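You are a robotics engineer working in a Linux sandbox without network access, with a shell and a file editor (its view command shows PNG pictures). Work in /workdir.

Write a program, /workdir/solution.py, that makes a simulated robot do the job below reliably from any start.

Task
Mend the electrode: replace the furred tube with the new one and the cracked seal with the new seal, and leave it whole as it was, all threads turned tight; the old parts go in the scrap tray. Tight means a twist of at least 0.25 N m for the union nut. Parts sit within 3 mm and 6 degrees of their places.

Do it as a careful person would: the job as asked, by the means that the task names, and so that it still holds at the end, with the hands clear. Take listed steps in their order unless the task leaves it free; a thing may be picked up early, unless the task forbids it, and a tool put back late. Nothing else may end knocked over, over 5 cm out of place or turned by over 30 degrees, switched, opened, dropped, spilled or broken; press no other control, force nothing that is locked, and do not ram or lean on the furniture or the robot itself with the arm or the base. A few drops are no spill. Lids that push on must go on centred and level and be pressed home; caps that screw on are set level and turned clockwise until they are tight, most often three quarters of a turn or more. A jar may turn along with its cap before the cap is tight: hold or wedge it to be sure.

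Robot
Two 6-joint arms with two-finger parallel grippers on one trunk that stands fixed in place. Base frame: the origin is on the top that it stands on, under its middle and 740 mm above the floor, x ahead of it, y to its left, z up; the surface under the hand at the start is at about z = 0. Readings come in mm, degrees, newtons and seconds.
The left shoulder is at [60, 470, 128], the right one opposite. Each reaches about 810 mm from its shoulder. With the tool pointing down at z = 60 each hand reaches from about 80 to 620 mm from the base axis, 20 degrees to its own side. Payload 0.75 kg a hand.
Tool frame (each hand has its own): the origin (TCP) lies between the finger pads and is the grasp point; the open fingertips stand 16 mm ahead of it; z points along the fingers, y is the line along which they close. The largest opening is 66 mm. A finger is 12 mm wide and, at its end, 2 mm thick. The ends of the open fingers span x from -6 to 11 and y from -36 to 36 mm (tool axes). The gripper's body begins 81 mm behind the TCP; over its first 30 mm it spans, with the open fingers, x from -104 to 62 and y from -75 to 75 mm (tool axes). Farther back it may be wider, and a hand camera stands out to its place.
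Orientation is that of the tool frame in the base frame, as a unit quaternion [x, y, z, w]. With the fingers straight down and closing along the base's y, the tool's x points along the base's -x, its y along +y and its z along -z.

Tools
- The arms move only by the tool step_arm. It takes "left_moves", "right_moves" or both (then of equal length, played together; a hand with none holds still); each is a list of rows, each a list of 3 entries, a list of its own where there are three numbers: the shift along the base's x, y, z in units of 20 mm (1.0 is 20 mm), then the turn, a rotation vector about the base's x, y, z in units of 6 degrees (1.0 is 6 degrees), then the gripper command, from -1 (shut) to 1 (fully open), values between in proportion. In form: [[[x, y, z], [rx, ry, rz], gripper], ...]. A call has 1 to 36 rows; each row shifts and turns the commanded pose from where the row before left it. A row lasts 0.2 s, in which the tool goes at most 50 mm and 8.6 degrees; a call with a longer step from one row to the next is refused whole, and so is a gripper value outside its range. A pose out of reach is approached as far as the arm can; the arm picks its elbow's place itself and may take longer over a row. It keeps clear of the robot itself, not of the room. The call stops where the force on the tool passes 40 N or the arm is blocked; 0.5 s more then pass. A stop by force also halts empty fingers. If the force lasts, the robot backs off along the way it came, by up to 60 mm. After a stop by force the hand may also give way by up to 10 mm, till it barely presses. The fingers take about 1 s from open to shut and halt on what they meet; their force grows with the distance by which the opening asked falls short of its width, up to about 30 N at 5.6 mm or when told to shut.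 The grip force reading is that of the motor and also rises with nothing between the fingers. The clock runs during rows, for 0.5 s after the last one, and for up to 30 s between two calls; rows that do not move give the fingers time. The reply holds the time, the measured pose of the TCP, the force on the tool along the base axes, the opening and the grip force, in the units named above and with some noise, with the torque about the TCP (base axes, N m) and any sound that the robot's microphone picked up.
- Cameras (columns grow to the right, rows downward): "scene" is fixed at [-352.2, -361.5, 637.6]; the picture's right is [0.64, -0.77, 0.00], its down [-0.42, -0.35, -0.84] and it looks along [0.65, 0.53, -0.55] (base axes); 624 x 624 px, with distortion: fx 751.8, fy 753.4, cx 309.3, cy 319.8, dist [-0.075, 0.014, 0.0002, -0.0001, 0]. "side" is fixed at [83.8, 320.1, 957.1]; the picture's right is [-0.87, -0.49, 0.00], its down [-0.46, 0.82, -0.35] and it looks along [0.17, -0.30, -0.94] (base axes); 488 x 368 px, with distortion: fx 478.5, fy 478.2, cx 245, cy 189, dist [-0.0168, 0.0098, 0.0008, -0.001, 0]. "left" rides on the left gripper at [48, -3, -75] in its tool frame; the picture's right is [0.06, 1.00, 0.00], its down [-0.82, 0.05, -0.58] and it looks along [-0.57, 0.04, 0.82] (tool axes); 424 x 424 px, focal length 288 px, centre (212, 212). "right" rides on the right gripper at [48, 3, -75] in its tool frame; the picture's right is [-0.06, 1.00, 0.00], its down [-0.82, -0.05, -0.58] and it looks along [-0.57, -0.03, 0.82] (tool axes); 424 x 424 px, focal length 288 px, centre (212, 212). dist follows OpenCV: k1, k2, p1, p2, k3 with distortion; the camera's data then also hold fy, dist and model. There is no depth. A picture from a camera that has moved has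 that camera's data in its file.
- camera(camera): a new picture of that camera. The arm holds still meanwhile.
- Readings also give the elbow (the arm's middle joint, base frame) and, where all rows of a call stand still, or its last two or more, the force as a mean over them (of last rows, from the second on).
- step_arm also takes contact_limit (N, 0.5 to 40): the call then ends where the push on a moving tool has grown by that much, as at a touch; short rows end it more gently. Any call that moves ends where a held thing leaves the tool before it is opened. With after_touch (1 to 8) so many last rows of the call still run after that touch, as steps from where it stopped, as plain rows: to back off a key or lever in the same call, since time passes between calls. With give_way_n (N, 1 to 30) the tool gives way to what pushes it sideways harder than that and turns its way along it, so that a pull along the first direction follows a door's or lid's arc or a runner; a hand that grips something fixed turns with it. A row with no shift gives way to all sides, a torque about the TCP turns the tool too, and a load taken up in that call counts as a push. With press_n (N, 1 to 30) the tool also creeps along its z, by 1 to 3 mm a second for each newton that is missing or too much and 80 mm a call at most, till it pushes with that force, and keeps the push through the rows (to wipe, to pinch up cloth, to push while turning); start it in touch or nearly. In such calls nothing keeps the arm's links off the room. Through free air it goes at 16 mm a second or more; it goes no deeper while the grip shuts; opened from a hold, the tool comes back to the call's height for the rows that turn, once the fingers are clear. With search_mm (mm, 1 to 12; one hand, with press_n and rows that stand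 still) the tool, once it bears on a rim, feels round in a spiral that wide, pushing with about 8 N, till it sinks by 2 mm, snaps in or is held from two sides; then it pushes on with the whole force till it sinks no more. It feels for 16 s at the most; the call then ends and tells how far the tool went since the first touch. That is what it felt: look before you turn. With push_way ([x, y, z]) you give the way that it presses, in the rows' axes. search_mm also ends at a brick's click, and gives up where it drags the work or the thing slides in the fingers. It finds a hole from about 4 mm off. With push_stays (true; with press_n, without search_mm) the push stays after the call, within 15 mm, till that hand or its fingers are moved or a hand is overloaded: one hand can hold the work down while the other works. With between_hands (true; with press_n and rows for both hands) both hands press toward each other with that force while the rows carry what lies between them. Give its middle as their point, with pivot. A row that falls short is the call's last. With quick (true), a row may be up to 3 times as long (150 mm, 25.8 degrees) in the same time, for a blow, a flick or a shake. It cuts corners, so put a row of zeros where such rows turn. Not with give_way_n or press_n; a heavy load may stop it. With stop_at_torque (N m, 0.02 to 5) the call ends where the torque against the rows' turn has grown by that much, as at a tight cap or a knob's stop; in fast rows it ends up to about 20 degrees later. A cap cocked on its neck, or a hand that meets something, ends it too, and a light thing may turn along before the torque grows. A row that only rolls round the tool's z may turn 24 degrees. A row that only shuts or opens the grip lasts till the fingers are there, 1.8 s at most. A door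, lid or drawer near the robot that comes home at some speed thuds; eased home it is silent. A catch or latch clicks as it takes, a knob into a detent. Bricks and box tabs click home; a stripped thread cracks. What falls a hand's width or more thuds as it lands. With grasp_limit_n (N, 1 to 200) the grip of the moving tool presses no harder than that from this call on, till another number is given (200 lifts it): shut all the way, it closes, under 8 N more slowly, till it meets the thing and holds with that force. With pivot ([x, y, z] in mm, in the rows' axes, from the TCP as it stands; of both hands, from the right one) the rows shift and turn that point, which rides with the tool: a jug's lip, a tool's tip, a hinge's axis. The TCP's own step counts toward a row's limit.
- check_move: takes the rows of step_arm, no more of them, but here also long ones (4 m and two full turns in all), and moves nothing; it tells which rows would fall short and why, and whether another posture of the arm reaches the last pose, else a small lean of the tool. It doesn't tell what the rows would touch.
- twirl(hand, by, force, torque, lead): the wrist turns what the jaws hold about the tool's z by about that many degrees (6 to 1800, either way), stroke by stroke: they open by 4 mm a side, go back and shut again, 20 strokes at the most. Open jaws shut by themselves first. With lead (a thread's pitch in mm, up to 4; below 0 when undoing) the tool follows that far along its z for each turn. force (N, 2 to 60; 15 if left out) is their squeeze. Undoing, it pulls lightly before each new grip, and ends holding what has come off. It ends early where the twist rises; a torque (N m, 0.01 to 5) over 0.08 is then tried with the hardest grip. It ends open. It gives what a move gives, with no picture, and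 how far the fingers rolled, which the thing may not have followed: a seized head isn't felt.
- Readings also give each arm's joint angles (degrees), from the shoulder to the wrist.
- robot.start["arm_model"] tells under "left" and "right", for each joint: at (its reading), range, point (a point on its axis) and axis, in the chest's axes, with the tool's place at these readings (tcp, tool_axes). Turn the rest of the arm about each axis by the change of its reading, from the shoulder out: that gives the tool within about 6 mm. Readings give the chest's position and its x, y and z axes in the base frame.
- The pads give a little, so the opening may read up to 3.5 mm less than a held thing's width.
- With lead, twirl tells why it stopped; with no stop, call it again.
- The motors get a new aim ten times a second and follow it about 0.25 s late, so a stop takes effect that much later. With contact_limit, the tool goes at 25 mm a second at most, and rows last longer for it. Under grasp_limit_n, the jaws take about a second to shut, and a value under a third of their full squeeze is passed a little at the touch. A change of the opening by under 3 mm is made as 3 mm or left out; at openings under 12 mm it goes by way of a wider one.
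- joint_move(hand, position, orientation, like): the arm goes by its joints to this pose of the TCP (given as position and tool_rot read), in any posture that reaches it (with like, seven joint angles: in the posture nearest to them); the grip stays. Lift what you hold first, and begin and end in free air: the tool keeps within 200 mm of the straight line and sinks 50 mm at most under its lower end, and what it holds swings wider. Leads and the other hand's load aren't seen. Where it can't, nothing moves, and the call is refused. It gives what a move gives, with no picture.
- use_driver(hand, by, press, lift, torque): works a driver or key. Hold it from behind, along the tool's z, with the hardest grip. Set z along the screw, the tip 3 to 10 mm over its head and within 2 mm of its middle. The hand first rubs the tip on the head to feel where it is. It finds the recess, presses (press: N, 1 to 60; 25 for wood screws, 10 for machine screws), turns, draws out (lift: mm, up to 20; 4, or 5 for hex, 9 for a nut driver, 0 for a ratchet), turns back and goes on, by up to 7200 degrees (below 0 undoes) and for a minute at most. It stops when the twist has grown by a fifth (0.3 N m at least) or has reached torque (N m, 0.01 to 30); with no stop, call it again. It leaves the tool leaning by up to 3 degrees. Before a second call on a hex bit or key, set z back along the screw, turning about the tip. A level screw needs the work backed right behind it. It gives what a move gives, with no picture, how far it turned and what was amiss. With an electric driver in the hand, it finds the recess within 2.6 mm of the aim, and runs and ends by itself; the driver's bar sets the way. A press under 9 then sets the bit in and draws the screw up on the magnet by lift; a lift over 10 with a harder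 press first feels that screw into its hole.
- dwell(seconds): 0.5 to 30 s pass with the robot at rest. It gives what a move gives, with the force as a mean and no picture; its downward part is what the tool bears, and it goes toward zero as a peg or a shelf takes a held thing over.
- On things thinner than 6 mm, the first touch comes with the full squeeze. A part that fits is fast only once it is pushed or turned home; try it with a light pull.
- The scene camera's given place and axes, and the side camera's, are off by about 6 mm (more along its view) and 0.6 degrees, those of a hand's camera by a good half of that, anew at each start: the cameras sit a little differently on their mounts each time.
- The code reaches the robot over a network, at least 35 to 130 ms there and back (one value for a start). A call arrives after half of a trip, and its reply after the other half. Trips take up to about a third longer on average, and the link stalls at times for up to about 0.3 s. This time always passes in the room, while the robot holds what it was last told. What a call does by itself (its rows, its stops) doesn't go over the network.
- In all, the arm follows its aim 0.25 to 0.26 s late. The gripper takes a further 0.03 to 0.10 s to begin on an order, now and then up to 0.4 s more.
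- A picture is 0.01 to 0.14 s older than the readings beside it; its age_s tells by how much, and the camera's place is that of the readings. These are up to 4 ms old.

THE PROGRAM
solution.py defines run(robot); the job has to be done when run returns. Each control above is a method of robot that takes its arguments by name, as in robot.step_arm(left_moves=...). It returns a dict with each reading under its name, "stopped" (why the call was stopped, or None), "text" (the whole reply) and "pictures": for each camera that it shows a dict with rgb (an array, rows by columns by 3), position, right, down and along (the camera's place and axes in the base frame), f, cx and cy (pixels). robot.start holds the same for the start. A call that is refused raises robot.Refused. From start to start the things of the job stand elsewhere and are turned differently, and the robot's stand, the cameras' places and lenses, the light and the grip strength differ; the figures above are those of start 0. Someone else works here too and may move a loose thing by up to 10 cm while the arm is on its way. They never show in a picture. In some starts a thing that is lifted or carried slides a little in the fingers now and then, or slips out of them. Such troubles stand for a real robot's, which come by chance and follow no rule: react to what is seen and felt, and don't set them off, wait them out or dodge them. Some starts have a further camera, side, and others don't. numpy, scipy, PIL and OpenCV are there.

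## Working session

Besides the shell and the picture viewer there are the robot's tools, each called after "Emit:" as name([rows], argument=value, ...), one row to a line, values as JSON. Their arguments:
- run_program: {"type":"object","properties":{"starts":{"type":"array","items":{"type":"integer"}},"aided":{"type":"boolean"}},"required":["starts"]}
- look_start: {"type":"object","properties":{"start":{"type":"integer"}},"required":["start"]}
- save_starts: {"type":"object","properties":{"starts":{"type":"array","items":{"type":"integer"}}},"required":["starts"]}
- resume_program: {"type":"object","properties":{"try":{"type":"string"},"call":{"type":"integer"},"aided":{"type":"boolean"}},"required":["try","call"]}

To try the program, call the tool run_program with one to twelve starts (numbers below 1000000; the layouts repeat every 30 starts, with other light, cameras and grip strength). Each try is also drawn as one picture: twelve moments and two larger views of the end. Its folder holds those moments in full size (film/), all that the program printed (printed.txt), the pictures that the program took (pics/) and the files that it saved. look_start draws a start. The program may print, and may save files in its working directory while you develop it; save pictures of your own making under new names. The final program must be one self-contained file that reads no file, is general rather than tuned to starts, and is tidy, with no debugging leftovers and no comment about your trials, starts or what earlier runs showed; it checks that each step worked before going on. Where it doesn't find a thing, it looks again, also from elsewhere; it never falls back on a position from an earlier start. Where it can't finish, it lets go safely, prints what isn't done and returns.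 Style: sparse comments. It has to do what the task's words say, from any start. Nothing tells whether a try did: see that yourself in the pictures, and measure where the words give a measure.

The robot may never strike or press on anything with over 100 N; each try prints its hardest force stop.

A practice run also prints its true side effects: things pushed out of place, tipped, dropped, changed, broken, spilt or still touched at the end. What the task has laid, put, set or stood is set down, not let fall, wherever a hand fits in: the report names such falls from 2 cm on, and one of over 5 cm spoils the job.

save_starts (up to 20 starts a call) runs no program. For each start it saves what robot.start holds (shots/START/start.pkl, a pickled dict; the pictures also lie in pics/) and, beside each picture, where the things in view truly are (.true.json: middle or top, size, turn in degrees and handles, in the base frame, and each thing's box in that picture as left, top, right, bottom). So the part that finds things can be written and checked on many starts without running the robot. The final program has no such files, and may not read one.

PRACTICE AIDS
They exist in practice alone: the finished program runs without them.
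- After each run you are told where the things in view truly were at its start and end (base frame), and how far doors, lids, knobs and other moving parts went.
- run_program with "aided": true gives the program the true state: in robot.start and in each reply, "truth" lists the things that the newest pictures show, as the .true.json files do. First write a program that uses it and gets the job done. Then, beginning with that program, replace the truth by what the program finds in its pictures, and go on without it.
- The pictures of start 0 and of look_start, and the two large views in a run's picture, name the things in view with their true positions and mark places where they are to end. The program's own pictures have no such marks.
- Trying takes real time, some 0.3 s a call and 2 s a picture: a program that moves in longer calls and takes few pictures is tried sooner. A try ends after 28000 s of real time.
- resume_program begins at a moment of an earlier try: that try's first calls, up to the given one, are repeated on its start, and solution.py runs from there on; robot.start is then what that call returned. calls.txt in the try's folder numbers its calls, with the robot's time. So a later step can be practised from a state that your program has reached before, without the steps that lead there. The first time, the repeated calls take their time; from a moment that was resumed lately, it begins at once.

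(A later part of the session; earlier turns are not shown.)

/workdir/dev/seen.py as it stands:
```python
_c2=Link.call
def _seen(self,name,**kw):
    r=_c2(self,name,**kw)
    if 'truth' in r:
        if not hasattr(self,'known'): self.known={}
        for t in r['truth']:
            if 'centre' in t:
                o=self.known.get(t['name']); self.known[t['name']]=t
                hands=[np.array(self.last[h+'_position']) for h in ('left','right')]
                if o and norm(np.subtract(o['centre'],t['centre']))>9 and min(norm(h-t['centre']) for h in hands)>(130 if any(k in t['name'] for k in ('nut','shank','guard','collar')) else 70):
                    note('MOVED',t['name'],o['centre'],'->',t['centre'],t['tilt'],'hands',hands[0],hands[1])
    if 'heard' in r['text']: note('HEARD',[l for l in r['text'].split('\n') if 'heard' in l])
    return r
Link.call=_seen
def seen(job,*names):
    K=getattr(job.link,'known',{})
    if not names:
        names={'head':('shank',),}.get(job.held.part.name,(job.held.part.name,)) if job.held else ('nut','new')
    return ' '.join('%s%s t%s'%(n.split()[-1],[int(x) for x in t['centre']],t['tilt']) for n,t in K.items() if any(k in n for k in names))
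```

```bash
cd /workdir && ls && wc -l src/*.py && cat mk.sh final.sh && cat dev/e13.py
```

```text
dev
final.sh
mk.sh
mont.py
pics
runs
sets
shots
sm.sh
solution.py
src
src_old
start0
summ.py
v
   91 src/a_geom.py
  130 src/b_solid.py
  186 src/c_view.py
   33 src/d_model.py
  266 src/e_hand.py
   75 src/f_grasp.py
  744 src/g_job.py
   22 src/h_run.py
 1547 total
#!/bin/bash
cd /workdir; cat src/[a-h]_*.py dev/dbg.py dev/seen.py "$@" > solution.py
#!/bin/bash
cd /workdir; cat src/[a-h]_*.py | grep -v '^ *note(' > solution.py; python -m pyflakes solution.py 2>/dev/null; python -c "import ast;ast.parse(open('solution.py').read())"; grep -n -E 'note\(|seen\(|extra\(' solution.py; wc -l solution.py
run=wrapped(run)
```

```bash
cd /workdir && cat src/g_job.py
```

```text
# ---------------------------------------------------------------- the job

# Heights of a part's foot above the table.
HEAD_SEAT, TUBE_SEAT, SEAL_SEAT, PLATE, RAILS, TRAY_FLOOR = 66, 40, 82, 5.8, 14, 4
NUT_TRAVEL, NUT_GRIP, CLEAR, OVER_ELECTRODE = 7, 108, 140, 215
SEAL_PLACE = -50
# The twist (N m) aimed at, and the least that will do, with room for the wrist's friction.
FIRM, TIGHT = 0.5, 0.36
TRAY_GRID = np.array(list(itertools.product(range(-46, 47), range(-66, 67), (9.0,))))
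TILTS = ((0, 0, 0), (3, 0, 0), (-3, 0, 0), (0, 3, 0), (0, -3, 0))

ELECTRODE_HEAD = Part('head', HEAD, 19.2, 200, 81.5, 13, 2)
UNION_NUT = Part('union nut', NUT, 47.2, 200, 0, 0, 5)
FURRED_TUBE = Part('furred tube', OLD_TUBE, 7.8, 200, 60, 11, 5)
CRACKED_SEAL = Part('cracked seal', OLD_SEAL, 34.3, 8, 4.2, 13, 1.6)
FRESH_TUBE = Part('new tube', NEW_TUBE, 7.8, 200, 58, 11, 5)
FRESH_SEAL = Part('new seal', NEW_SEAL, 34.3, 8, 4.4, 13, 1.5)


class Job:
    def __init__(self, robot):
        self.link = Link(robot)
        self.hands = [Hand(self.link, 'left'), Hand(self.link, 'right')]
        self.holder, self.stand = Site('holder', HOLDER), Site('stand', STAND)
        self.rest, self.tray = Site('rest', REST), Site('tray', TRAY)
        self.active = self.held = self.main = None
        # Where each part was last standing.
        self.places = {ELECTRODE_HEAD: (self.holder, HEAD_SEAT, 0), FURRED_TUBE: (self.holder, TUBE_SEAT, 0),
                       CRACKED_SEAL: (self.holder, SEAL_SEAT, 0), FRESH_TUBE: (self.stand, PLATE, 0),
                       FRESH_SEAL: (self.stand, RAILS, SEAL_PLACE)}
        self.rise_of_nut, self.trim = 0.0, np.zeros(3)
        # Points of the tray's floor that scrap covers, and the scrap that was let go there but not seen.
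        self.litter, self.unseen = np.zeros((0, 3)), []

    def attempt(self, step, tries=4):
        """Runs a step; after a mishap it is run again from the state that is then found."""
        note('=====', step.__name__, self.link.last['clock'])
        for tries_left in reversed(range(tries)):
            try:
                if tries_left < tries - 1:
                    self.recover()
                return step()
            except Trouble as trouble:
                note('RETRY', trouble, seen(self, ''))
                if not tries_left:
                    raise

    def recover(self):
        hand = self.active
        if hand:
            hand.send([], still=2)
            if self.held and not self.held.holds():
                site, z, y = self.places[self.held.part]
                site.put(self.held.part, z, y, play=4)
                self.held = None
            if not self.held:
                hand.relax()
                hand.set_grip(min(hand.width() + 16, OPEN))
            self.rise()

    # -------- looking

    def park(self, hand, radius=240, swing=35):
        side = np.sign(hand.shoulder[1])
        hand.jump(tool_pose(hand.shoulder * [1, 1, 0] + radius * toward(-swing * side) + 320 * UP, -swing * side))

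    def fixed_views(self):
        names = [name for name in self.link.robot.start['pictures'] if name not in ('left', 'right')]
        return [View(self.link.call('camera', camera=name)['pictures'][name]) for name in names]

    def more_views(self):
        free = [hand for hand in self.hands if not (self.held and self.held.hand is hand)]
        for (radius, swing), hand in itertools.product(((240, 35), (330, 50), (280, 75), (400, 80)), free):
            self.park(hand, radius, swing)
            view = hand.look()
            self.park(hand)
            yield view

    def find(self, site, views):
        best = 0.0, None
        for view in itertools.chain(views, self.more_views()):
            best = max(best, view.search(site.model(), (280, 0), 480), key=lambda b: b[0])
            note('find', site.name, best[0])
            if best[0] > 0.7:
                break
        if best[0] < 0.45:
            raise Trouble(f'the {site.name} was not found')
        site.T, site.errors = best[1], {}

    def find_again(self, site):
        self.rise()
        self.park(self.active)
        self.find(site, self.fixed_views())

    def survey(self):
        self.holder.put(ELECTRODE_HEAD, HEAD_SEAT)
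        self.stand.put(FRESH_TUBE, PLATE)
        for hand in self.hands:
            self.park(hand)
            if not hand.calibrate():
                self.park(hand, 280, 75)
                hand.calibrate()
                self.park(hand)
        views = self.fixed_views()
        for site in (self.holder, self.stand, self.tray, self.rest):
            self.find(site, views)
        self.stand.put(FRESH_SEAL, RAILS, SEAL_PLACE, play=10)
        self.main = self.plan(ELECTRODE_HEAD, [self.holder.at(CLEAR), self.rest.at(CLEAR)]).hand
        grasp = self.head_grasp()
        self.approach(self.rest, lambda: grasp.tool(self.rest.at(31)), 20)

    def occluders(self, view):
        """Finds the held part in the picture, and gives what it hides."""
        if not self.held:
            return []
        self.held.check()
        scrap = self.held.part in (FURRED_TUBE, CRACKED_SEAL)
        through = self.holder.loose.get(FRESH_TUBE, []) if self.held.part is FRESH_SEAL else []
        found = not scrap and self.held.refit(view, placed(through, inv(view.T) @ self.holder.T))
        return hiding(self.held.part.solids, inv(self.held.hand.mount) @ self.held.G, 1 if found else 4)

    def view_from(self, T, point, row=-0.37):
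        """The tool's pose T, shifted to a safe height from which its camera has the point above the fingers."""
        camera = T @ self.active.mount
        ray = camera[:3, :3] @ (0, row, 1)
        height = self.headroom() + camera[2, 3] - T[2, 3]
        return pose(point + ray * (height - point[2]) / ray[2] - camera[:3, 3]) @ T

    def first_sight(self, site, attitude):
        """Finds a fixture with the active hand's camera; the first hand to do so places it."""
        hand, middle = self.active, site.middle()
        for k in range(6):
            self.travel(self.view_from(attitude, middle) @ pose((0, 0, -20 * (k % 3))))
            view = hand.look()
            others, solids, fits = self.occluders(view), site.model(), []
            for place, flip, tilt in itertools.product(view.footprints(solids[0], middle, 110), (0, 180), TILTS):
                W = place @ pose(rv=tilt) @ pose(rv=(0, 0, flip)) @ inv(solids[0].T)
                if not site.errors or W[:3, 0] @ site.T[:3, 0] > 0.85:
                    fits.append(view.fit_solids(inv(view.T) @ W, solids, others, (9, 9, 9, 3, 3, 3), reach=12))
            fits = [f for f in fits if lean(view.T @ f[0]) < 14] or [(inv(view.T) @ site.T, 0, 0)]
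            T, share, count = max(fits, key=lambda f: f[1] * f[2])
            seen_at = apply(view.on_level(T, 0), solids[0].T[:3, 3])
            note('first', site.name, share, count, seen_at - middle)
            if share > 0.55 and count > 70 and norm(seen_at - middle) < (30 if share < 0.75 else 50):
                if not site.errors:
                    eye, level = view.T[:3, 3] * [1, 1, 0], pose(rv=(0, 0, bearing((view.T @ T)[:3, 0])))
                    site.T = pose(eye - (level @ inv(T))[:3, 3] * [1, 1, 0]) @ level
                hand.correct(view, site.T @ inv(T))
                site.errors[hand] = hand.error
                return
            if share > 0.4:
                middle = seen_at
            elif not site.errors:
                self.find_again(site)
                middle = site.middle()
        raise Trouble(f'the {site.name} is not seen from near by')

    def sight(self, site):
        """Corrects the active hand's pose by the fixture in its picture."""
        hand = self.active
        hand.error = site.errors[hand]
        view = hand.look()
        others, solids = self.occluders(view), site.model()

        def fit(W, shift, turn, reach):
            return view.fit_solids(inv(view.T) @ W, solids, others, np.r_[np.ones(3) * shift, [turn] * 3], reach=reach)

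        # A mere glimpse of the fixture tells a little of where the hand is, and nothing of how it leans.
        glimpse = len(view.edges(placed(site.solids(), inv(view.T)), others)[0]) < 140
        fits = [fit(site.T, (3, 1, 1), 0.12, 0)] if glimpse else [fit(site.T, 6, 2, reach) for reach in (0, 24)]
        if not glimpse and max(f[1] for f in fits) < 0.6:
            W = view.on_level(fit(site.T, 9, 3, 60)[0], 0)
            fits += [fit(W @ pose(rv=tilt), 9, 3, 12) for tilt in TILTS]
        T, share, count = max(fits, key=lambda f: f[1] * f[2] * (1.1 if f is fits[0] else 1))
        if share > 0.45 and count > 35:
            hand.correct(view, site.T @ inv(T))
            if count > 70:
                site.errors[hand] = hand.error
        elif not glimpse:
            del site.errors[hand]
            raise Trouble(f'lost sight of the {site.name}')
        note('sight', site.name, 'g' if glimpse else len(fits), share, count, hand.error, self.held.foot() - site.at(0) if self.held else '', seen(self))
        return view

    def spot(self, view, part, guesses, sigma, site, reach=0):
        """The pose of a loose part in a close view."""
        others = site.model(without=ELECTRODE_HEAD if part is UNION_NUT else part)
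        others = placed(others[len(site.fixed) if part is FRESH_SEAL else 0:], inv(view.T) @ site.T)
        showing = view.showing(part.solids)
        fits = [showing.fit_solids(T, part.solids, others, sigma, frame=T, reach=reach, step=1.5)
                for T in (inv(view.T) @ guess for guess in guesses)]
        T, share, count = max(fits, key=lambda f: f[1] * f[2])
        W = view.T @ T
        note('spot', part.name, share, count, W[:3, 3] - site.at(0), lean(W), seen(self))
        if share < 0.45 or count < 15:
            raise Trouble(f'the {part.name} is not where it was')
        return standing(W[:3, 3], self.active.outward(W[:3, 3]), W[:3, 2])

    # -------- moving

    def plan(self, part, feet, least=0, hands=None):
        """The hand and the tilt with which a part is best brought to these places, well within reach."""
        def merit(grasp):
            spare = min(grasp.hand.spare_reach(grasp.tool(foot)) for foot in feet)
            return min(spare, 45) + 0.5 * min(spare, 75) - grasp.tilt * (0.5 + grasp.tilt / 40)

        return max((Grasp(hand, part, tilt) for tilt in range(least, 40) for hand in hands or self.hands), key=merit)

    def clearance(self, hand, T, opening, sites):
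        points = hand.bulk(T, opening)
        return min(solid.distance(points) for site in sites for solid in site.solids())

    def use(self, hand):
        if self.active not in (None, hand):
            self.rise()
            self.park(self.active)
        self.active = hand

    def headroom(self):
        """The least height of the tool at which it and its load pass over everything."""
        hang = self.held.G[2, 3] if self.held else 16
        return max(hang, 16) + (OVER_ELECTRODE - 16 if self.places[ELECTRODE_HEAD][0] is self.holder and not self.held else CLEAR)

    def rise(self):
        hand = self.active
        if hand.pose()[2, 3] < self.headroom() - 5:
            hand.glide(raised(hand.pose(), self.headroom() - hand.pose()[2, 3]), speed=14)
        if not hand.command_known:
            hand.jump(hand.pose())

    def travel(self, goal):
        self.rise()
        self.active.glide(raised(goal, max(self.headroom() - goal[2, 3], 0)))
        if goal[2, 3] < self.headroom():
            self.active.glide(goal, speed=14)

    def approach(self, site, goal_of, back):
        """Brings the tool to where it is drawn back from the goal along its axis, and looks."""
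        hand = self.active
        hand.error = site.errors.get(hand, hand.error)
        hand.bias, hand.friction, self.trim = BIAS, FRICTION, np.zeros(3)
        if not self.held and hand.grip < OPEN:
            self.rise()
            hand.set_grip(OPEN)
        if hand not in site.errors:
            self.first_sight(site, goal_of())
        self.travel(goal_of() @ pose((0, 0, -back)))
        return self.sight(site)

    def take(self, grasp, site, where, lift=0):
        """Grips a part that has the pose where; the tool starts above it."""
        hand, part = self.active, grasp.part
        goal = raised(where @ inv(grasp.G), lift)
        hand.glide(raised(goal, 40), raised(goal, 12), speed=10)
        self.sight(site)
        hand.grip = part.width + 16
        hand.glide(goal, speed=4)
        for _ in range(4):
            hand.settle(goal, part.pad, across=1.3, height=1.0)
            if norm(hand.miss(goal, part.pad)[:3]) > 4:
                continue
            hand.relax()
            hand.set_grip(0, min(part.force, 12))
            miss = hand.miss(goal, part.pad)
            note('took', part.name, hand.width(), hand.read('grasp_force'), miss, seen(self))
            if hand.width() > part.width + 2.5:
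                goal = raised(goal, 0.7 * part.margin)
            elif abs(miss[2]) < part.margin:
                break
            hand.set_grip(part.width + 16)
        else:
            hand.command_known = False
            raise Trouble(f'the hand does not come to the {part.name}')
        grasp.check()
        if part.force > 12:
            hand.set_grip(0, part.force)
        grasp.G = inv(hand.pose()) @ where
        grasp.G[1, 3] -= apply(grasp.G, (0, 0, part.height))[1]
        self.held = grasp
        site.loose.pop(part, None)

    def lower(self, site, seat, offset=(0, 0, 0)):
        """Lowers the held part step by step along the fixture's axis, until it goes no deeper."""
        grasp, stalls = self.held, 0
        while stalls < 2:
            z = grasp.foot()[2]
            goal = max(z - 4 - 2 * stalls, seat - 1.5)
            self.active.glide(grasp.tool(site.at(goal) + offset + self.trim), speed=4)
            note('lower', grasp.foot() - site.at(0), lean(grasp.pose()), np.array(self.active.read('ft_force')), seen(self))
            if grasp.foot()[2] < seat + 0.8:
                break
            stalls = stalls + 1 if grasp.foot()[2] > z - 0.7 else 0
            self.trim = np.clip(self.trim + (site.at(0) + offset - grasp.foot()) * [0.7, 0.7, 0], -3.5, 3.5)
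        return grasp.foot()[2]

    def line_up(self, site, z, offset=(0, 0, 0), across=0.7):
        grasp, hand = self.held, self.active
        hand.glide(grasp.tool(site.at(z + (4 if grasp.part is ELECTRODE_HEAD else 1)) + offset), speed=6)
        self.sight(site)
        for _ in range(3):
            hand.settle(grasp.tool(site.at(z) + offset), grasp.G[:3, 3], across=across, height=2)
            self.sight(site)
            if norm((grasp.foot() - site.at(z) - offset)[:2]) < across + 0.5 and lean(grasp.pose()) < 2.5:
                break

    def insert(self, site, entry, seat, slack, feel_from=0):
        """Lines the held part up with its foot at the entry's height, and lowers it to its seat.

        Where it bears on a rim, it feels round for the hole, from the given try on.
< truncated lines 310-431 >
...f.use(self.main)
        return self.plan(ELECTRODE_HEAD, [self.holder.at(131)], 12, [self.main])

    def spot_head(self, view):
        guesses = [self.upright(self.rest, PLATE + more) for more in (0, 6, 19.5)]
        return self.spot(view, ELECTRODE_HEAD, guesses, (1.5, 1.5, 2, 2, 2, 0.01), self.rest)

    def fetch_head(self):
        grasp, hand, (site, z, _) = self.head_grasp(), self.main, self.places[ELECTRODE_HEAD]
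        if site is self.holder:
            self.approach(site, lambda: grasp.tool(site.at(z)), 25)
            rise = self.look_at_nut(NUT_TRAVEL)
            where = self.upright(site, z + (rise if rise > NUT_TRAVEL + 2 else 0))
        else:
            where = self.spot_head(self.approach(site, lambda: grasp.tool(site.at(z)), 45))
        self.take(grasp, site, where)
        hand.glide(grasp.tool(site.at(z + 25)), speed=5)
        hand.glide(grasp.tool(site.at(CLEAR)), speed=10)

    def press_tip(self):
        if self.link.heard('pop'):
            self.main.send([], still=4, press_n=12, push_way=[0, 0, -1])

    def park_head(self):
        hand, holder, rest = self.main, self.holder, self.rest
        if not self.held:
            self.fetch_head()
        grasp = self.held
        holder.put(FURRED_TUBE, TUBE_SEAT, play=2)
        holder.put(CRACKED_SEAL, SEAL_SEAT)
        self.approach(rest, lambda: grasp.tool(rest.at(31)), 30)
        self.insert(rest, 31, PLATE, 3)
        self.press_tip()
        self.leave(rest, PLATE, play=3)
        hand.glide(hand.pose() @ pose((0, 0, -45)), speed=12)
        W = self.spot_head(self.sight(rest))
        if W[2, 3] > PLATE + 4 or lean(W) > 6:
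            raise Trouble('the head does not stand in its rest')

    def return_head(self):
        holder = self.holder
        if not self.held:
            self.fetch_head()
        grasp = self.held
        self.approach(holder, lambda: grasp.tool(holder.at(131)), 14)
        self.insert(holder, 130, 94, 6, feel_from=3)
        self.insert(holder, 91, HEAD_SEAT, 2.5)
        self.press_tip()
        holder.loose = {}
        self.leave(holder, HEAD_SEAT, play=0)
        if self.look_at_nut(NUT_TRAVEL) > NUT_TRAVEL + 2:
            raise Trouble('the head is not down in the holder')

    # -------- the old parts

    def over_tray(self, tilt=25):
        """Looks at the tray from above it, until it is seen to stay where it is."""
        hand, tray = self.active, self.tray
        for _ in range(5):
            middle = tray.at(12)
            self.travel(tool_pose(middle, hand.outward(middle), tilt) @ pose((0, 0, -215)))
            view = hand.look()
            quality, T = view.search(TRAY, middle, 130, self.occluders(view))
            note('tray', quality, T[:3, 3] if quality else '', seen(self, 'tray'))
            if quality < 0.4:
                self.find_again(tray)
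                continue
            tray.T = T if T[:3, 0] @ tray.T[:3, 0] > 0 else T @ pose(rv=(0, 0, 180))
            if norm(tray.at(12) - middle) < 20:
                return view
        raise Trouble('lost sight of the tray')

    def tray_tones(self, view):
        """How red the tray's floor looks; nan where it is hidden."""
        places = apply(self.tray.T, TRAY_GRID)
        hidden = cast(self.occluders(view), unit(apply(inv(view.T), places)))[2] >= 0
        return np.where(hidden, np.nan, view.tones(RED, places[None])[0])

    def into_tray(self, goal):
        """Takes the tool to the goal, and makes sure that the tray is still under it."""
        self.travel(goal)
        tones = self.tray_tones(self.active.look())
        note('stays', (tones < 0.3).sum(), np.isfinite(tones).sum())
        if (tones < 0.3).sum() > len(self.litter) + 0.2 * np.isfinite(tones).sum() + 300:
            raise Trouble('the tray does not stay in its place')
        self.places[self.held.part] = self.tray, TRAY_FLOOR, 0

    def check_tray(self, part):
        """Looks whether more of the tray's floor is covered than before."""
        self.rise()
        self.active.set_grip(OPEN)
        for tilt in (25, 35, 15):
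            tones = self.tray_tones(self.over_tray(tilt))
            litter = TRAY_GRID[tones < 0.55 * np.nanmedian(tones)]
            note('litter', len(litter), len(self.litter), np.nanmedian(tones), np.isnan(tones).mean(), seen(self, 'tray', 'furred', 'cracked'))
            if len(litter) > len(self.litter) + 120:
                self.litter = litter
                return
        self.unseen.append(part.name)

    def fetch_scrap(self, part, lift):
        holder, z = self.holder, self.places[part][1]
        grasp = self.plan(part, [holder.at(z), self.tray.at(0) * 0.9 + holder.at(0) * 0.1])
        self.use(grasp.hand)
        self.approach(holder, lambda: grasp.tool(holder.at(z)), 55)
        self.take(grasp, holder, self.upright(holder, z))
        grasp.hand.glide(grasp.tool(holder.at(z + lift)), speed=7)

    def tube_path(self, heading, side):
        """Poses of the tool that set the tube's foot on the tray's floor and lay the tube over."""
        grasp, hand = self.held, self.active
        end = apply(self.tray.T, (side, 0, TRAY_FLOOR + 3)) + 42 * toward(heading)

        def tool(angle, tilt, lift):
            pad = end + grasp.part.height * (UP * np.cos(np.radians(angle)) - toward(heading) * np.sin(np.radians(angle)))
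            return tool_pose(pad + lift * UP, heading, tilt) @ pose(-grasp.part.pad)

        tilts = range(max(grasp.tilt + 15, 28), 60)
        tilt = next((t for t in tilts if hand.spare_reach(tool(t - grasp.tilt, t, 10)) > 25), 60)
        first = tilt - grasp.tilt
        over = [tool(first, tilt, 70) @ pose((0, 0, -30)), tool(first, tilt, 15)]
        return over + [tool(angle, tilt, -3) for angle in np.linspace(first, 78, 6)]

    def lay_tube(self):
        hand, tray = self.active, self.tray

        def merit(choice):
            path = self.tube_path(*choice)
            room = self.clearance(hand, path[-1], 20, (self.stand, self.holder, self.rest))
            turn = abs(wrap(choice[0] - hand.outward(tray.at(0))))
            return 3 * min(min(map(hand.ease, path)), 25) + 2 * min(room, 25) - turn / 4 - (turn > 110) * 100

        headings = [bearing(tray.T[:3, 1]) + end + turn for end in (0, 180) for turn in range(-20, 21, 5)]
        path = self.tube_path(*max(itertools.product(headings, (-16, 16)), key=merit))
        self.into_tray(path[0])
        hand.glide(path[1])
        hand.glide(path[2], speed=5)
        hand.glide(*path[3:], speed=5, grasp_limit_n=8)
        note('laid', hand.width(), hand.pose()[:3, 3], path[-1][:3, 3], seen(self, 'furred', 'tray'))
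        self.let_go(0)
        hand.glide(hand.pose() @ pose((0, 0, -50)), speed=10)

    def lay_seal(self):
        grasp, hand, litter = self.held, self.active, apply(self.tray.T, self.litter)

        def merit(place):
            room = np.percentile(np.linalg.norm(litter - place, axis=1), 2) if len(litter) else 0
            return min(room, 32) + min(hand.ease(grasp.tool(place)), 20) - norm(place - self.tray.at(0)) / 6

        place = max(apply(self.tray.T, list(itertools.product(range(-18, 19, 6), range(-36, 37, 6), (TRAY_FLOOR,)))), key=merit)
        self.into_tray(grasp.tool(place + 90 * UP))
        hand.glide(grasp.tool(place + 45 * UP))
        hand.glide(grasp.tool(place + 2 * UP), speed=5)
        note('laid', hand.width(), apply(inv(self.tray.T), place), merit(place), grasp.foot(), seen(self, 'cracked', 'furred', 'tray'))
        self.let_go(0)

    def scrap(self, part, lift, lay):
        if not self.held and self.places[part][0] is self.holder:
            self.fetch_scrap(part, lift)
        if self.held:
            self.over_tray()
            lay()
        self.check_tray(part)

    def scrap_tube(self):
        self.scrap(FURRED_TUBE, 55, self.lay_tube)

    def scrap_seal(self):
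        self.scrap(CRACKED_SEAL, 18, self.lay_seal)

    # -------- the new parts

    def spot_tube(self, view, site, z):
        """The new tube's pose: it is either down in its socket or stands on the rim."""
        W = self.spot(view, FRESH_TUBE, [self.upright(site, z), self.upright(site, z + 19)], (0.7, 0.7, 3, 2, 2, 0.01), site)
        return self.upright(site, z) if W[2, 3] < z + 10 else W

    def fetch_tube(self):
        site, z, _ = self.places[FRESH_TUBE]
        grasp = self.plan(FRESH_TUBE, [self.holder.at(70), site.at(z)])
        self.use(grasp.hand)
        where = self.spot_tube(self.approach(site, lambda: grasp.tool(site.at(z)), 60), site, z)
        self.take(grasp, site, where)
        grasp.hand.glide(raised(grasp.hand.pose(), 30), speed=6)

    def fit_tube(self):
        if not self.held:
            self.fetch_tube()
        grasp, hand, holder = self.held, self.active, self.holder
        self.approach(holder, lambda: grasp.tool(holder.at(92)), 14)
        self.line_up(holder, 93, across=1.5)
        self.insert(holder, 70, TUBE_SEAT, 4, feel_from=1)
        self.leave(holder, TUBE_SEAT, play=2)
        hand.glide(raised(hand.pose(), 50), speed=10)
        if self.spot_tube(self.sight(holder), holder, TUBE_SEAT)[2, 3] > TUBE_SEAT + 1:
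            raise Trouble('the new tube is not down in its seat')

    def resting(self, view, W, site):
        """A ring's pose W, slid along the line of sight until the ring lies on what is under it."""
        rim = np.array([15 * toward(a) for a in range(0, 360, 10)])
        ray = W[:3, 3] - view.T[:3, 3]
        for z in np.arange(22, -1, -0.25):
            T = pose(ray * (z - W[2, 3]) / ray[2]) @ W
            if headway(placed(site.fixed, site.T), apply(T, rim)) <= 0:
                break
        return T

    def spot_seal(self, view, site, guess):
        if site is self.holder:
            return self.spot(view, FRESH_SEAL, [guess], (4, 4, 1.5, 8, 8, 0.01), site, 30)
        for sigma, reach in (((8, 8, 4, 8, 8, 0.01), 60), ((2, 2, 0.1, 8, 8, 0.01), 0)):
            guess = self.resting(view, self.spot(view, FRESH_SEAL, [guess], sigma, site, reach), site)
        note('rests', guess[:3, 3] - site.at(0), lean(guess))
        return guess

    def ring_grip(self, grasp, where, site):
        """The ring's pose, turned about its axis so that the fingers have room, and how much higher they must stay."""
        hand, foot, fixed = grasp.hand, where[:3, 3], placed(site.fixed, site.T)

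        def merit(choice):
            T = raised(grasp.tool(foot, hand.outward(foot) + choice[0], where[:3, 2]), choice[1])
            points = np.vstack([hand.bulk(T, grasp.part.width + more) for more in (0, 3, 6, 10, 16)])
            room = min(self.clearance(hand, T, grasp.part.width + 16, (self.holder, self.tray)),
                       headway(fixed, points) + 2, fixed[1].distance(points))
            return 10 * min(room, 3) + min(hand.spare_reach(T), 50) - abs(choice[0]) / 6 - 6 * choice[1]

        turn, lift = max(itertools.product(range(-90, 91, 15), (0, 1, 2)), key=merit)
        note('heading', turn, lift, merit((turn, lift)), grasp.tilt)
        return standing(foot, hand.outward(foot) + turn, where[:3, 2]), lift

    def seal_grasp(self):
        site, z, y = self.places[FRESH_SEAL]
        return self.plan(FRESH_SEAL, [self.holder.at(86), site.at(z, y)], 0, [self.active] if site is self.holder else None)

    def fetch_seal(self):
        (site, z, y), grasp = self.places[FRESH_SEAL], self.seal_grasp()
        self.use(grasp.hand)
        view = self.approach(site, lambda: grasp.tool(site.at(z, y / 2)), 80 if y else 50)
        where, lift = self.spot_seal(view, site, self.upright(site, z, y)), 0
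        if site is not self.holder:
            where, lift = self.ring_grip(grasp, where, site)
        self.take(grasp, site, where, lift)
        grasp.hand.glide(raised(grasp.hand.pose(), 20), speed=6)

    def seal_off_seat(self):
        """Looks at the seal on the holder: a measure of its shift, lean and height, and the side where it hangs over."""
        hand, holder = self.active, self.holder
        hand.glide(raised(hand.pose(), 10), speed=5)
        hand.grip = OPEN
        hand.glide(self.seal_grasp().tool(holder.at(SEAL_SEAT + 25)), speed=6)
        W = self.spot_seal(self.sight(holder), holder, self.upright(holder, SEAL_SEAT))
        off = (W[:3, 3] - holder.at(0))[:2]
        return norm(off) / 1.3 + lean(W) / 6 + (W[2, 3] - SEAL_SEAT - 0.5) / 2.5, off + 12 * W[:2, 2]

    def nudge_seal(self, off):
        """Pushes the seal's overhanging side in with one finger, until the seal drops round the collar."""
        grasp, hand, holder = self.seal_grasp(), self.active, self.holder
        outward = hand.outward(holder.at(0))
        T = grasp.tool(holder.at(SEAL_SEAT + 0.6), outward + np.clip((bearing(off) - outward) % 180 - 90, -50, 50))
        side = np.sign(T[:2, 1] @ off)
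        hand.grip = grasp.part.width + 16
        hand.glide(raised(T, 12), T, speed=5)
        hand.settle(T, grasp.part.pad, across=1.3, height=1.0)
        hand.glide(T @ pose((0, -10.5 * side, 0)), speed=2)
        note('pushed', (bearing(off) - outward) % 180 - 90, hand.miss(T @ pose((0, -10.5 * side, 0)), grasp.part.pad), np.array(hand.read('ft_force')))
        hand.glide(T, speed=5)

    def fit_seal(self):
        if not self.held:
            self.fetch_seal()
        grasp, holder = self.held, self.holder
        self.approach(holder, lambda: grasp.tool(holder.at(132)), 14)
        self.line_up(holder, 133, across=2)
        self.line_up(holder, 88)
        self.lower(holder, SEAL_SEAT)
        self.leave(holder, SEAL_SEAT, play=2, opening=0)
        for allowed in (1.4, 1.8, 2.0, 2.1):
            amiss, side = self.seal_off_seat()
            note('amiss', amiss, seen(self, 'new seal'))
            if amiss < allowed:
                return
            if amiss > 7 or allowed > 2:
                raise Trouble('the new seal is not in its seat')
            self.nudge_seal(side)

    # -------- the end

    def stand_back(self):
        self.rise()
        self.park(self.active)

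    def set_down(self):
        """Sets what is held on a free part of the table."""
        grasp, hand = self.held, self.active
        solids = [solid for site in (self.holder, self.stand, self.rest, self.tray) for solid in site.solids()]

        def merit(place):
            T = grasp.tool(place)
            points = np.vstack([hand.bulk(T, OPEN), place])
            return 2 * min(min(solid.distance(points) for solid in solids), 40) + min(hand.ease(T), 40)

        place = max((self.holder.at(0) + r * toward(a) for r in (110, 150) for a in range(0, 360, 20)), key=merit)
        self.travel(grasp.tool(place + 25 * UP))
        hand.glide(grasp.tool(place), speed=4)
        self.let_go()

    def give_up(self):
        with contextlib.suppress(Trouble):
            self.recover()
        with contextlib.suppress(Trouble):
            if self.held:
                self.set_down()
            if self.active:
                self.stand_back()
```

```bash
cd /workdir && sed -n 305,435p src/g_job.py; cat src/h_run.py; cat dev/dbg.py dev/seen.py
```

```text
    def insert(self, site, entry, seat, slack, feel_from=0):
        """Lines the held part up with its foot at the entry's height, and lowers it to its seat.

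        Where it bears on a rim, it feels round for the hole, from the given try on.
        """
        grasp, hand = self.held, self.active
        for k in range(4):
            offset = toward(hand.outward(site.at(0)) + 180 * k) * 1.5 * (k > 1)
            self.line_up(site, entry, offset)
            if self.lower(site, seat, offset) > seat + slack and k >= feel_from:
                hand.send([], still=3, press_n=5, search_mm=4, push_way=[0, 0, -1])
                note('SEARCH', grasp.foot() - site.at(0), extra(self.link.last), seen(self))
                self.trim = np.zeros(3)
            if grasp.foot()[2] < seat + slack:
                return
            note('AGAIN')
        raise Trouble(f'the {grasp.part.name} does not go into the {site.name}')

    def let_go(self, opening=OPEN):
        self.held.check()
        self.active.relax()
        self.active.set_grip(self.held.part.width + 8, 200)
        self.held = None
        if opening > self.active.grip:
            self.active.set_grip(opening)

    def leave(self, site, z, play, opening=OPEN):
        part = self.held.part
        self.let_go(opening)
        self.places[part] = site, z, 0
        site.put(part, z, play=play)

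    def upright(self, site, z, y=0):
        return standing(site.at(z, y), self.active.outward(site.at(z, y)))

    # -------- the union nut

    def onto_nut(self):
        self.use(self.main)
        hand, holder = self.main, self.holder

        def at(z):
            return tool_pose(holder.at(z), hand.outward(holder.at(z)))

        self.approach(holder, lambda: at(NUT_GRIP), OVER_ELECTRODE - NUT_GRIP)
        hand.glide(at(OVER_ELECTRODE - 20), at(135), speed=12)
        self.sight(holder)
        hand.glide(at(NUT_GRIP + 3), speed=6)
        hand.settle(at(NUT_GRIP), across=1.5, height=2)
        hand.relax()

    def holds_nut(self):
        return abs(self.main.width() - UNION_NUT.width) < 2

    def grip_nut(self, twist):
        """Turns the open hand to this angle, and grips the nut with the middle of the pads."""
        hand, pads = self.main, np.array([2.5, 0, 0])
        hand.roll(twist)
        goal = tool_pose(self.holder.at(NUT_GRIP), bearing(-hand.pose()[:3, 0])) @ pose(-pads)
        hand.settle(goal, pads, across=1.1, height=2, tries=5)
        hand.relax()
        hand.set_grip(0)
        if not self.holds_nut():
            raise Trouble('the union nut is not in the fingers')

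    def place_nut(self, rise):
        self.rise_of_nut = rise
        shank = HEAD_SEAT + (rise if rise > NUT_TRAVEL + 2 else 0)
        self.holder.loose[ELECTRODE_HEAD] = placed(NUT, pose((0, 0, HEAD_SEAT + rise))) + placed(SHANK, pose((0, 0, shank)))

    def look_at_nut(self, expected, rises=(0, 2.5, 5, 7, 10, 14, 19)):
        """How far the nut stands above its tight place; the hand starts over it."""
        hand, holder = self.main, self.holder
        hand.roll(0)
        hand.glide(tool_pose(holder.at(max(140, hand.pose()[2, 3])), hand.outward(holder.at(0)), 12), speed=10)
        self.place_nut(expected)
        guesses = [self.upright(holder, HEAD_SEAT + rise) for rise in rises]
        W = self.spot(self.sight(holder), UNION_NUT, guesses, (0.3, 0.3, 4, 0.3, 0.3, 0.01), holder)
        self.place_nut(W[2, 3] - HEAD_SEAT)
        note('nut', self.rise_of_nut, seen(self, 'nut'))
        return self.rise_of_nut

    def undo_nut(self):
        hand = self.main
        self.onto_nut()
        for _ in range(int((NUT_TRAVEL - self.rise_of_nut) / 1.7) + 1):
            self.grip_nut(-160)
            hand.roll(160)
            hand.set_grip(OPEN)
        if self.look_at_nut(NUT_TRAVEL) < NUT_TRAVEL - 0.9:
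            raise Trouble('the union nut is still on its thread')

    def nip(self):
        """Turns the nut on in small steps; gives the highest twist that was read, as a mean over two steps."""
        hand, twists, best = self.main, [0.0], 0.0
        while len(twists) < 8 and best < FIRM and hand.twist() > -165:
            hand.roll(hand.twist() - 5)
            note('nip', hand.twist(), hand.width(), np.array(hand.read('torque')), seen(self, 'nut'))
            if not self.holds_nut():
                break
            twists.append(hand.read('torque')[2])
            best = max(best, np.mean(twists[-2:]))
        return best

    def tighten_nut(self):
        hand = self.main
        self.onto_nut()
        for stroke in range(8):
            self.grip_nut(160)
            stopped = hand.roll(-140, 22 if self.rise_of_nut - 1.7 * stroke > 3 else 12, stop_at_torque=0.25)
            note('stroke', stopped, hand.twist(), hand.width(), np.array(hand.read('torque')), apply(inv(hand.pose()), self.holder.at(NUT_GRIP)), seen(self, 'nut'))
            tight = stopped and self.nip() >= TIGHT
            hand.relax()
            hand.set_grip(OPEN)
            if tight:
                break
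        home = self.look_at_nut(0) < 1
        if tight and not home:
            self.undo_nut()
        if not (tight and home):
            raise Trouble('the union nut does not go home')

    # -------- the head

    def head_grasp(self):
        self.use(self.main)
        return self.plan(ELECTRODE_HEAD, [self.holder.at(131)], 12, [self.main])

    def spot_head(self, view):
        guesses = [self.upright(self.rest, PLATE + more) for more in (0, 6, 19.5)]


def run(robot):
    job = Job(robot)
    steps = [(job.survey, 'finding the things'),
             (job.undo_nut, 'undoing the union nut'),
             (job.park_head, 'standing the head in its rest'),
             (job.scrap_tube, 'laying the furred tube in the tray'),
             (job.scrap_seal, 'laying the cracked seal in the tray'),
             (job.fit_tube, 'fitting the new tube'),
             (job.fit_seal, 'fitting the new seal'),
             (job.return_head, 'putting the head back'),
             (job.tighten_nut, 'tightening the union nut'),
             (job.stand_back, 'taking the hands clear')]
    for done, (step, _) in enumerate(steps):
        try:
            job.attempt(step)
        except Trouble as trouble:
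            job.give_up()
            print(f'Stopped: {trouble}. Not done:', ', '.join(name for _, name in steps[done:]) + '.')
            return
    print('The electrode is mended.', *(f'The {name} was let go in the tray, but not seen there.' for name in job.unseen))
import pickle as _pk, os as _os, traceback as _tb
LOG=[]; NOTES=[]
_call=Link.call
def _logged(self,name,**kw):
    r=_call(self,name,**kw)
    d=dict(r); LOG.append((name,kw,d))
    if r.get('stopped'): note('STOP',name,r['stopped'])
    return r
Link.call=_logged
def note(*a):
    NOTES.append('%d '%len(LOG)+' '.join(str(np.round(x,2).tolist()) if isinstance(x,(np.ndarray,float,np.floating)) else str(x) for x in a))
def extra(r): return [l for l in r['text'].split('\n') if not l.startswith(('left_','right_','chest','clock','left joints','right joints'))]
def truth(r,*names):
    return ['%s %s t%s'%(t['name'].split()[-1] if 'new' not in t['name'] else t['name'],t['centre'],t.get('tilt')) for t in r.get('truth',[]) if 'centre' in t and any(n in t['name'] for n in names)]
def draw(view, solids, others=(), scale=2, crop=(0,0,424,300)):
    P,n,ch=view.edges(solids,others)
    im=cv2.resize((255*(view.rgb/255.)**0.75).astype(np.uint8),None,fx=scale,fy=scale,interpolation=cv2.INTER_CUBIC)
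    if len(P):
        uv=view.pixels(P); sh,w=view.match(uv,n,ch,2)
        for p,s_,w_ in zip((uv+0.5)*scale-0.5,sh,w):
            cv2.circle(im,(int(p[0]*16),int(p[1]*16)),14,(255,255,0) if w_>0.3 and abs(s_)<1 else (255,0,255),-1,cv2.LINE_AA,4)
    if crop: im=im[crop[1]*scale:crop[3]*scale,crop[0]*scale:crop[2]*scale]
    return np.ascontiguousarray(im[...,::-1])
_fs=View.fit_solids
DRAW=True
def _fit_solids(self,T,solids,others,*a,**k):
    r=_fs(self,T,solids,others,*a,**k)
    if DRAW:
        _fit_solids.n+=1
        im=draw(self,placed(solids,r[0]),others,crop=(0,0,424,300) if self.rgb.shape[0]==424 else None)
        cv2.putText(im,'%d %.2f %d'%(len(LOG),r[1],r[2]),(5,30),0,0.9,(0,255,255),2)
        cv2.imwrite('fit_%04d_%03d.jpg'%(len(LOG),_fit_solids.n),im)
    return r
_fit_solids.n=0
View.fit_solids=_fit_solids
def wrapped(f):
    def run(robot):
        try: f(robot)
        except Exception: note(_tb.format_exc()); print(_tb.format_exc()[-160:])
        finally:
            _pk.dump([('start',{},robot.start)]+LOG,open('log.pkl','wb')); open('notes.txt','w').write('\n'.join(NOTES)+'\n')
    return run
_c2=Link.call
def _seen(self,name,**kw):
    r=_c2(self,name,**kw)
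    if 'truth' in r:
        if not hasattr(self,'known'): self.known={}
        for t in r['truth']:
            if 'centre' in t:
                o=self.known.get(t['name']); self.known[t['name']]=t
                hands=[np.array(self.last[h+'_position']) for h in ('left','right')]
                if o and norm(np.subtract(o['centre'],t['centre']))>9 and min(norm(h-t['centre']) for h in hands)>(130 if any(k in t['name'] for k in ('nut','shank','guard','collar')) else 70):
                    note('MOVED',t['name'],o['centre'],'->',t['centre'],t['tilt'],'hands',hands[0],hands[1])
    if 'heard' in r['text']: note('HEARD',[l for l in r['text'].split('\n') if 'heard' in l])
    return r
Link.call=_seen
def seen(job,*names):
    K=getattr(job.link,'known',{})
    if not names:
        names={'head':('shank',),}.get(job.held.part.name,(job.held.part.name,)) if job.held else ('nut','new')
    return ' '.join('%s%s t%s'%(n.split()[-1],[int(x) for x in t['centre']],t['tilt']) for n,t in K.items() if any(k in n for k in names))
```

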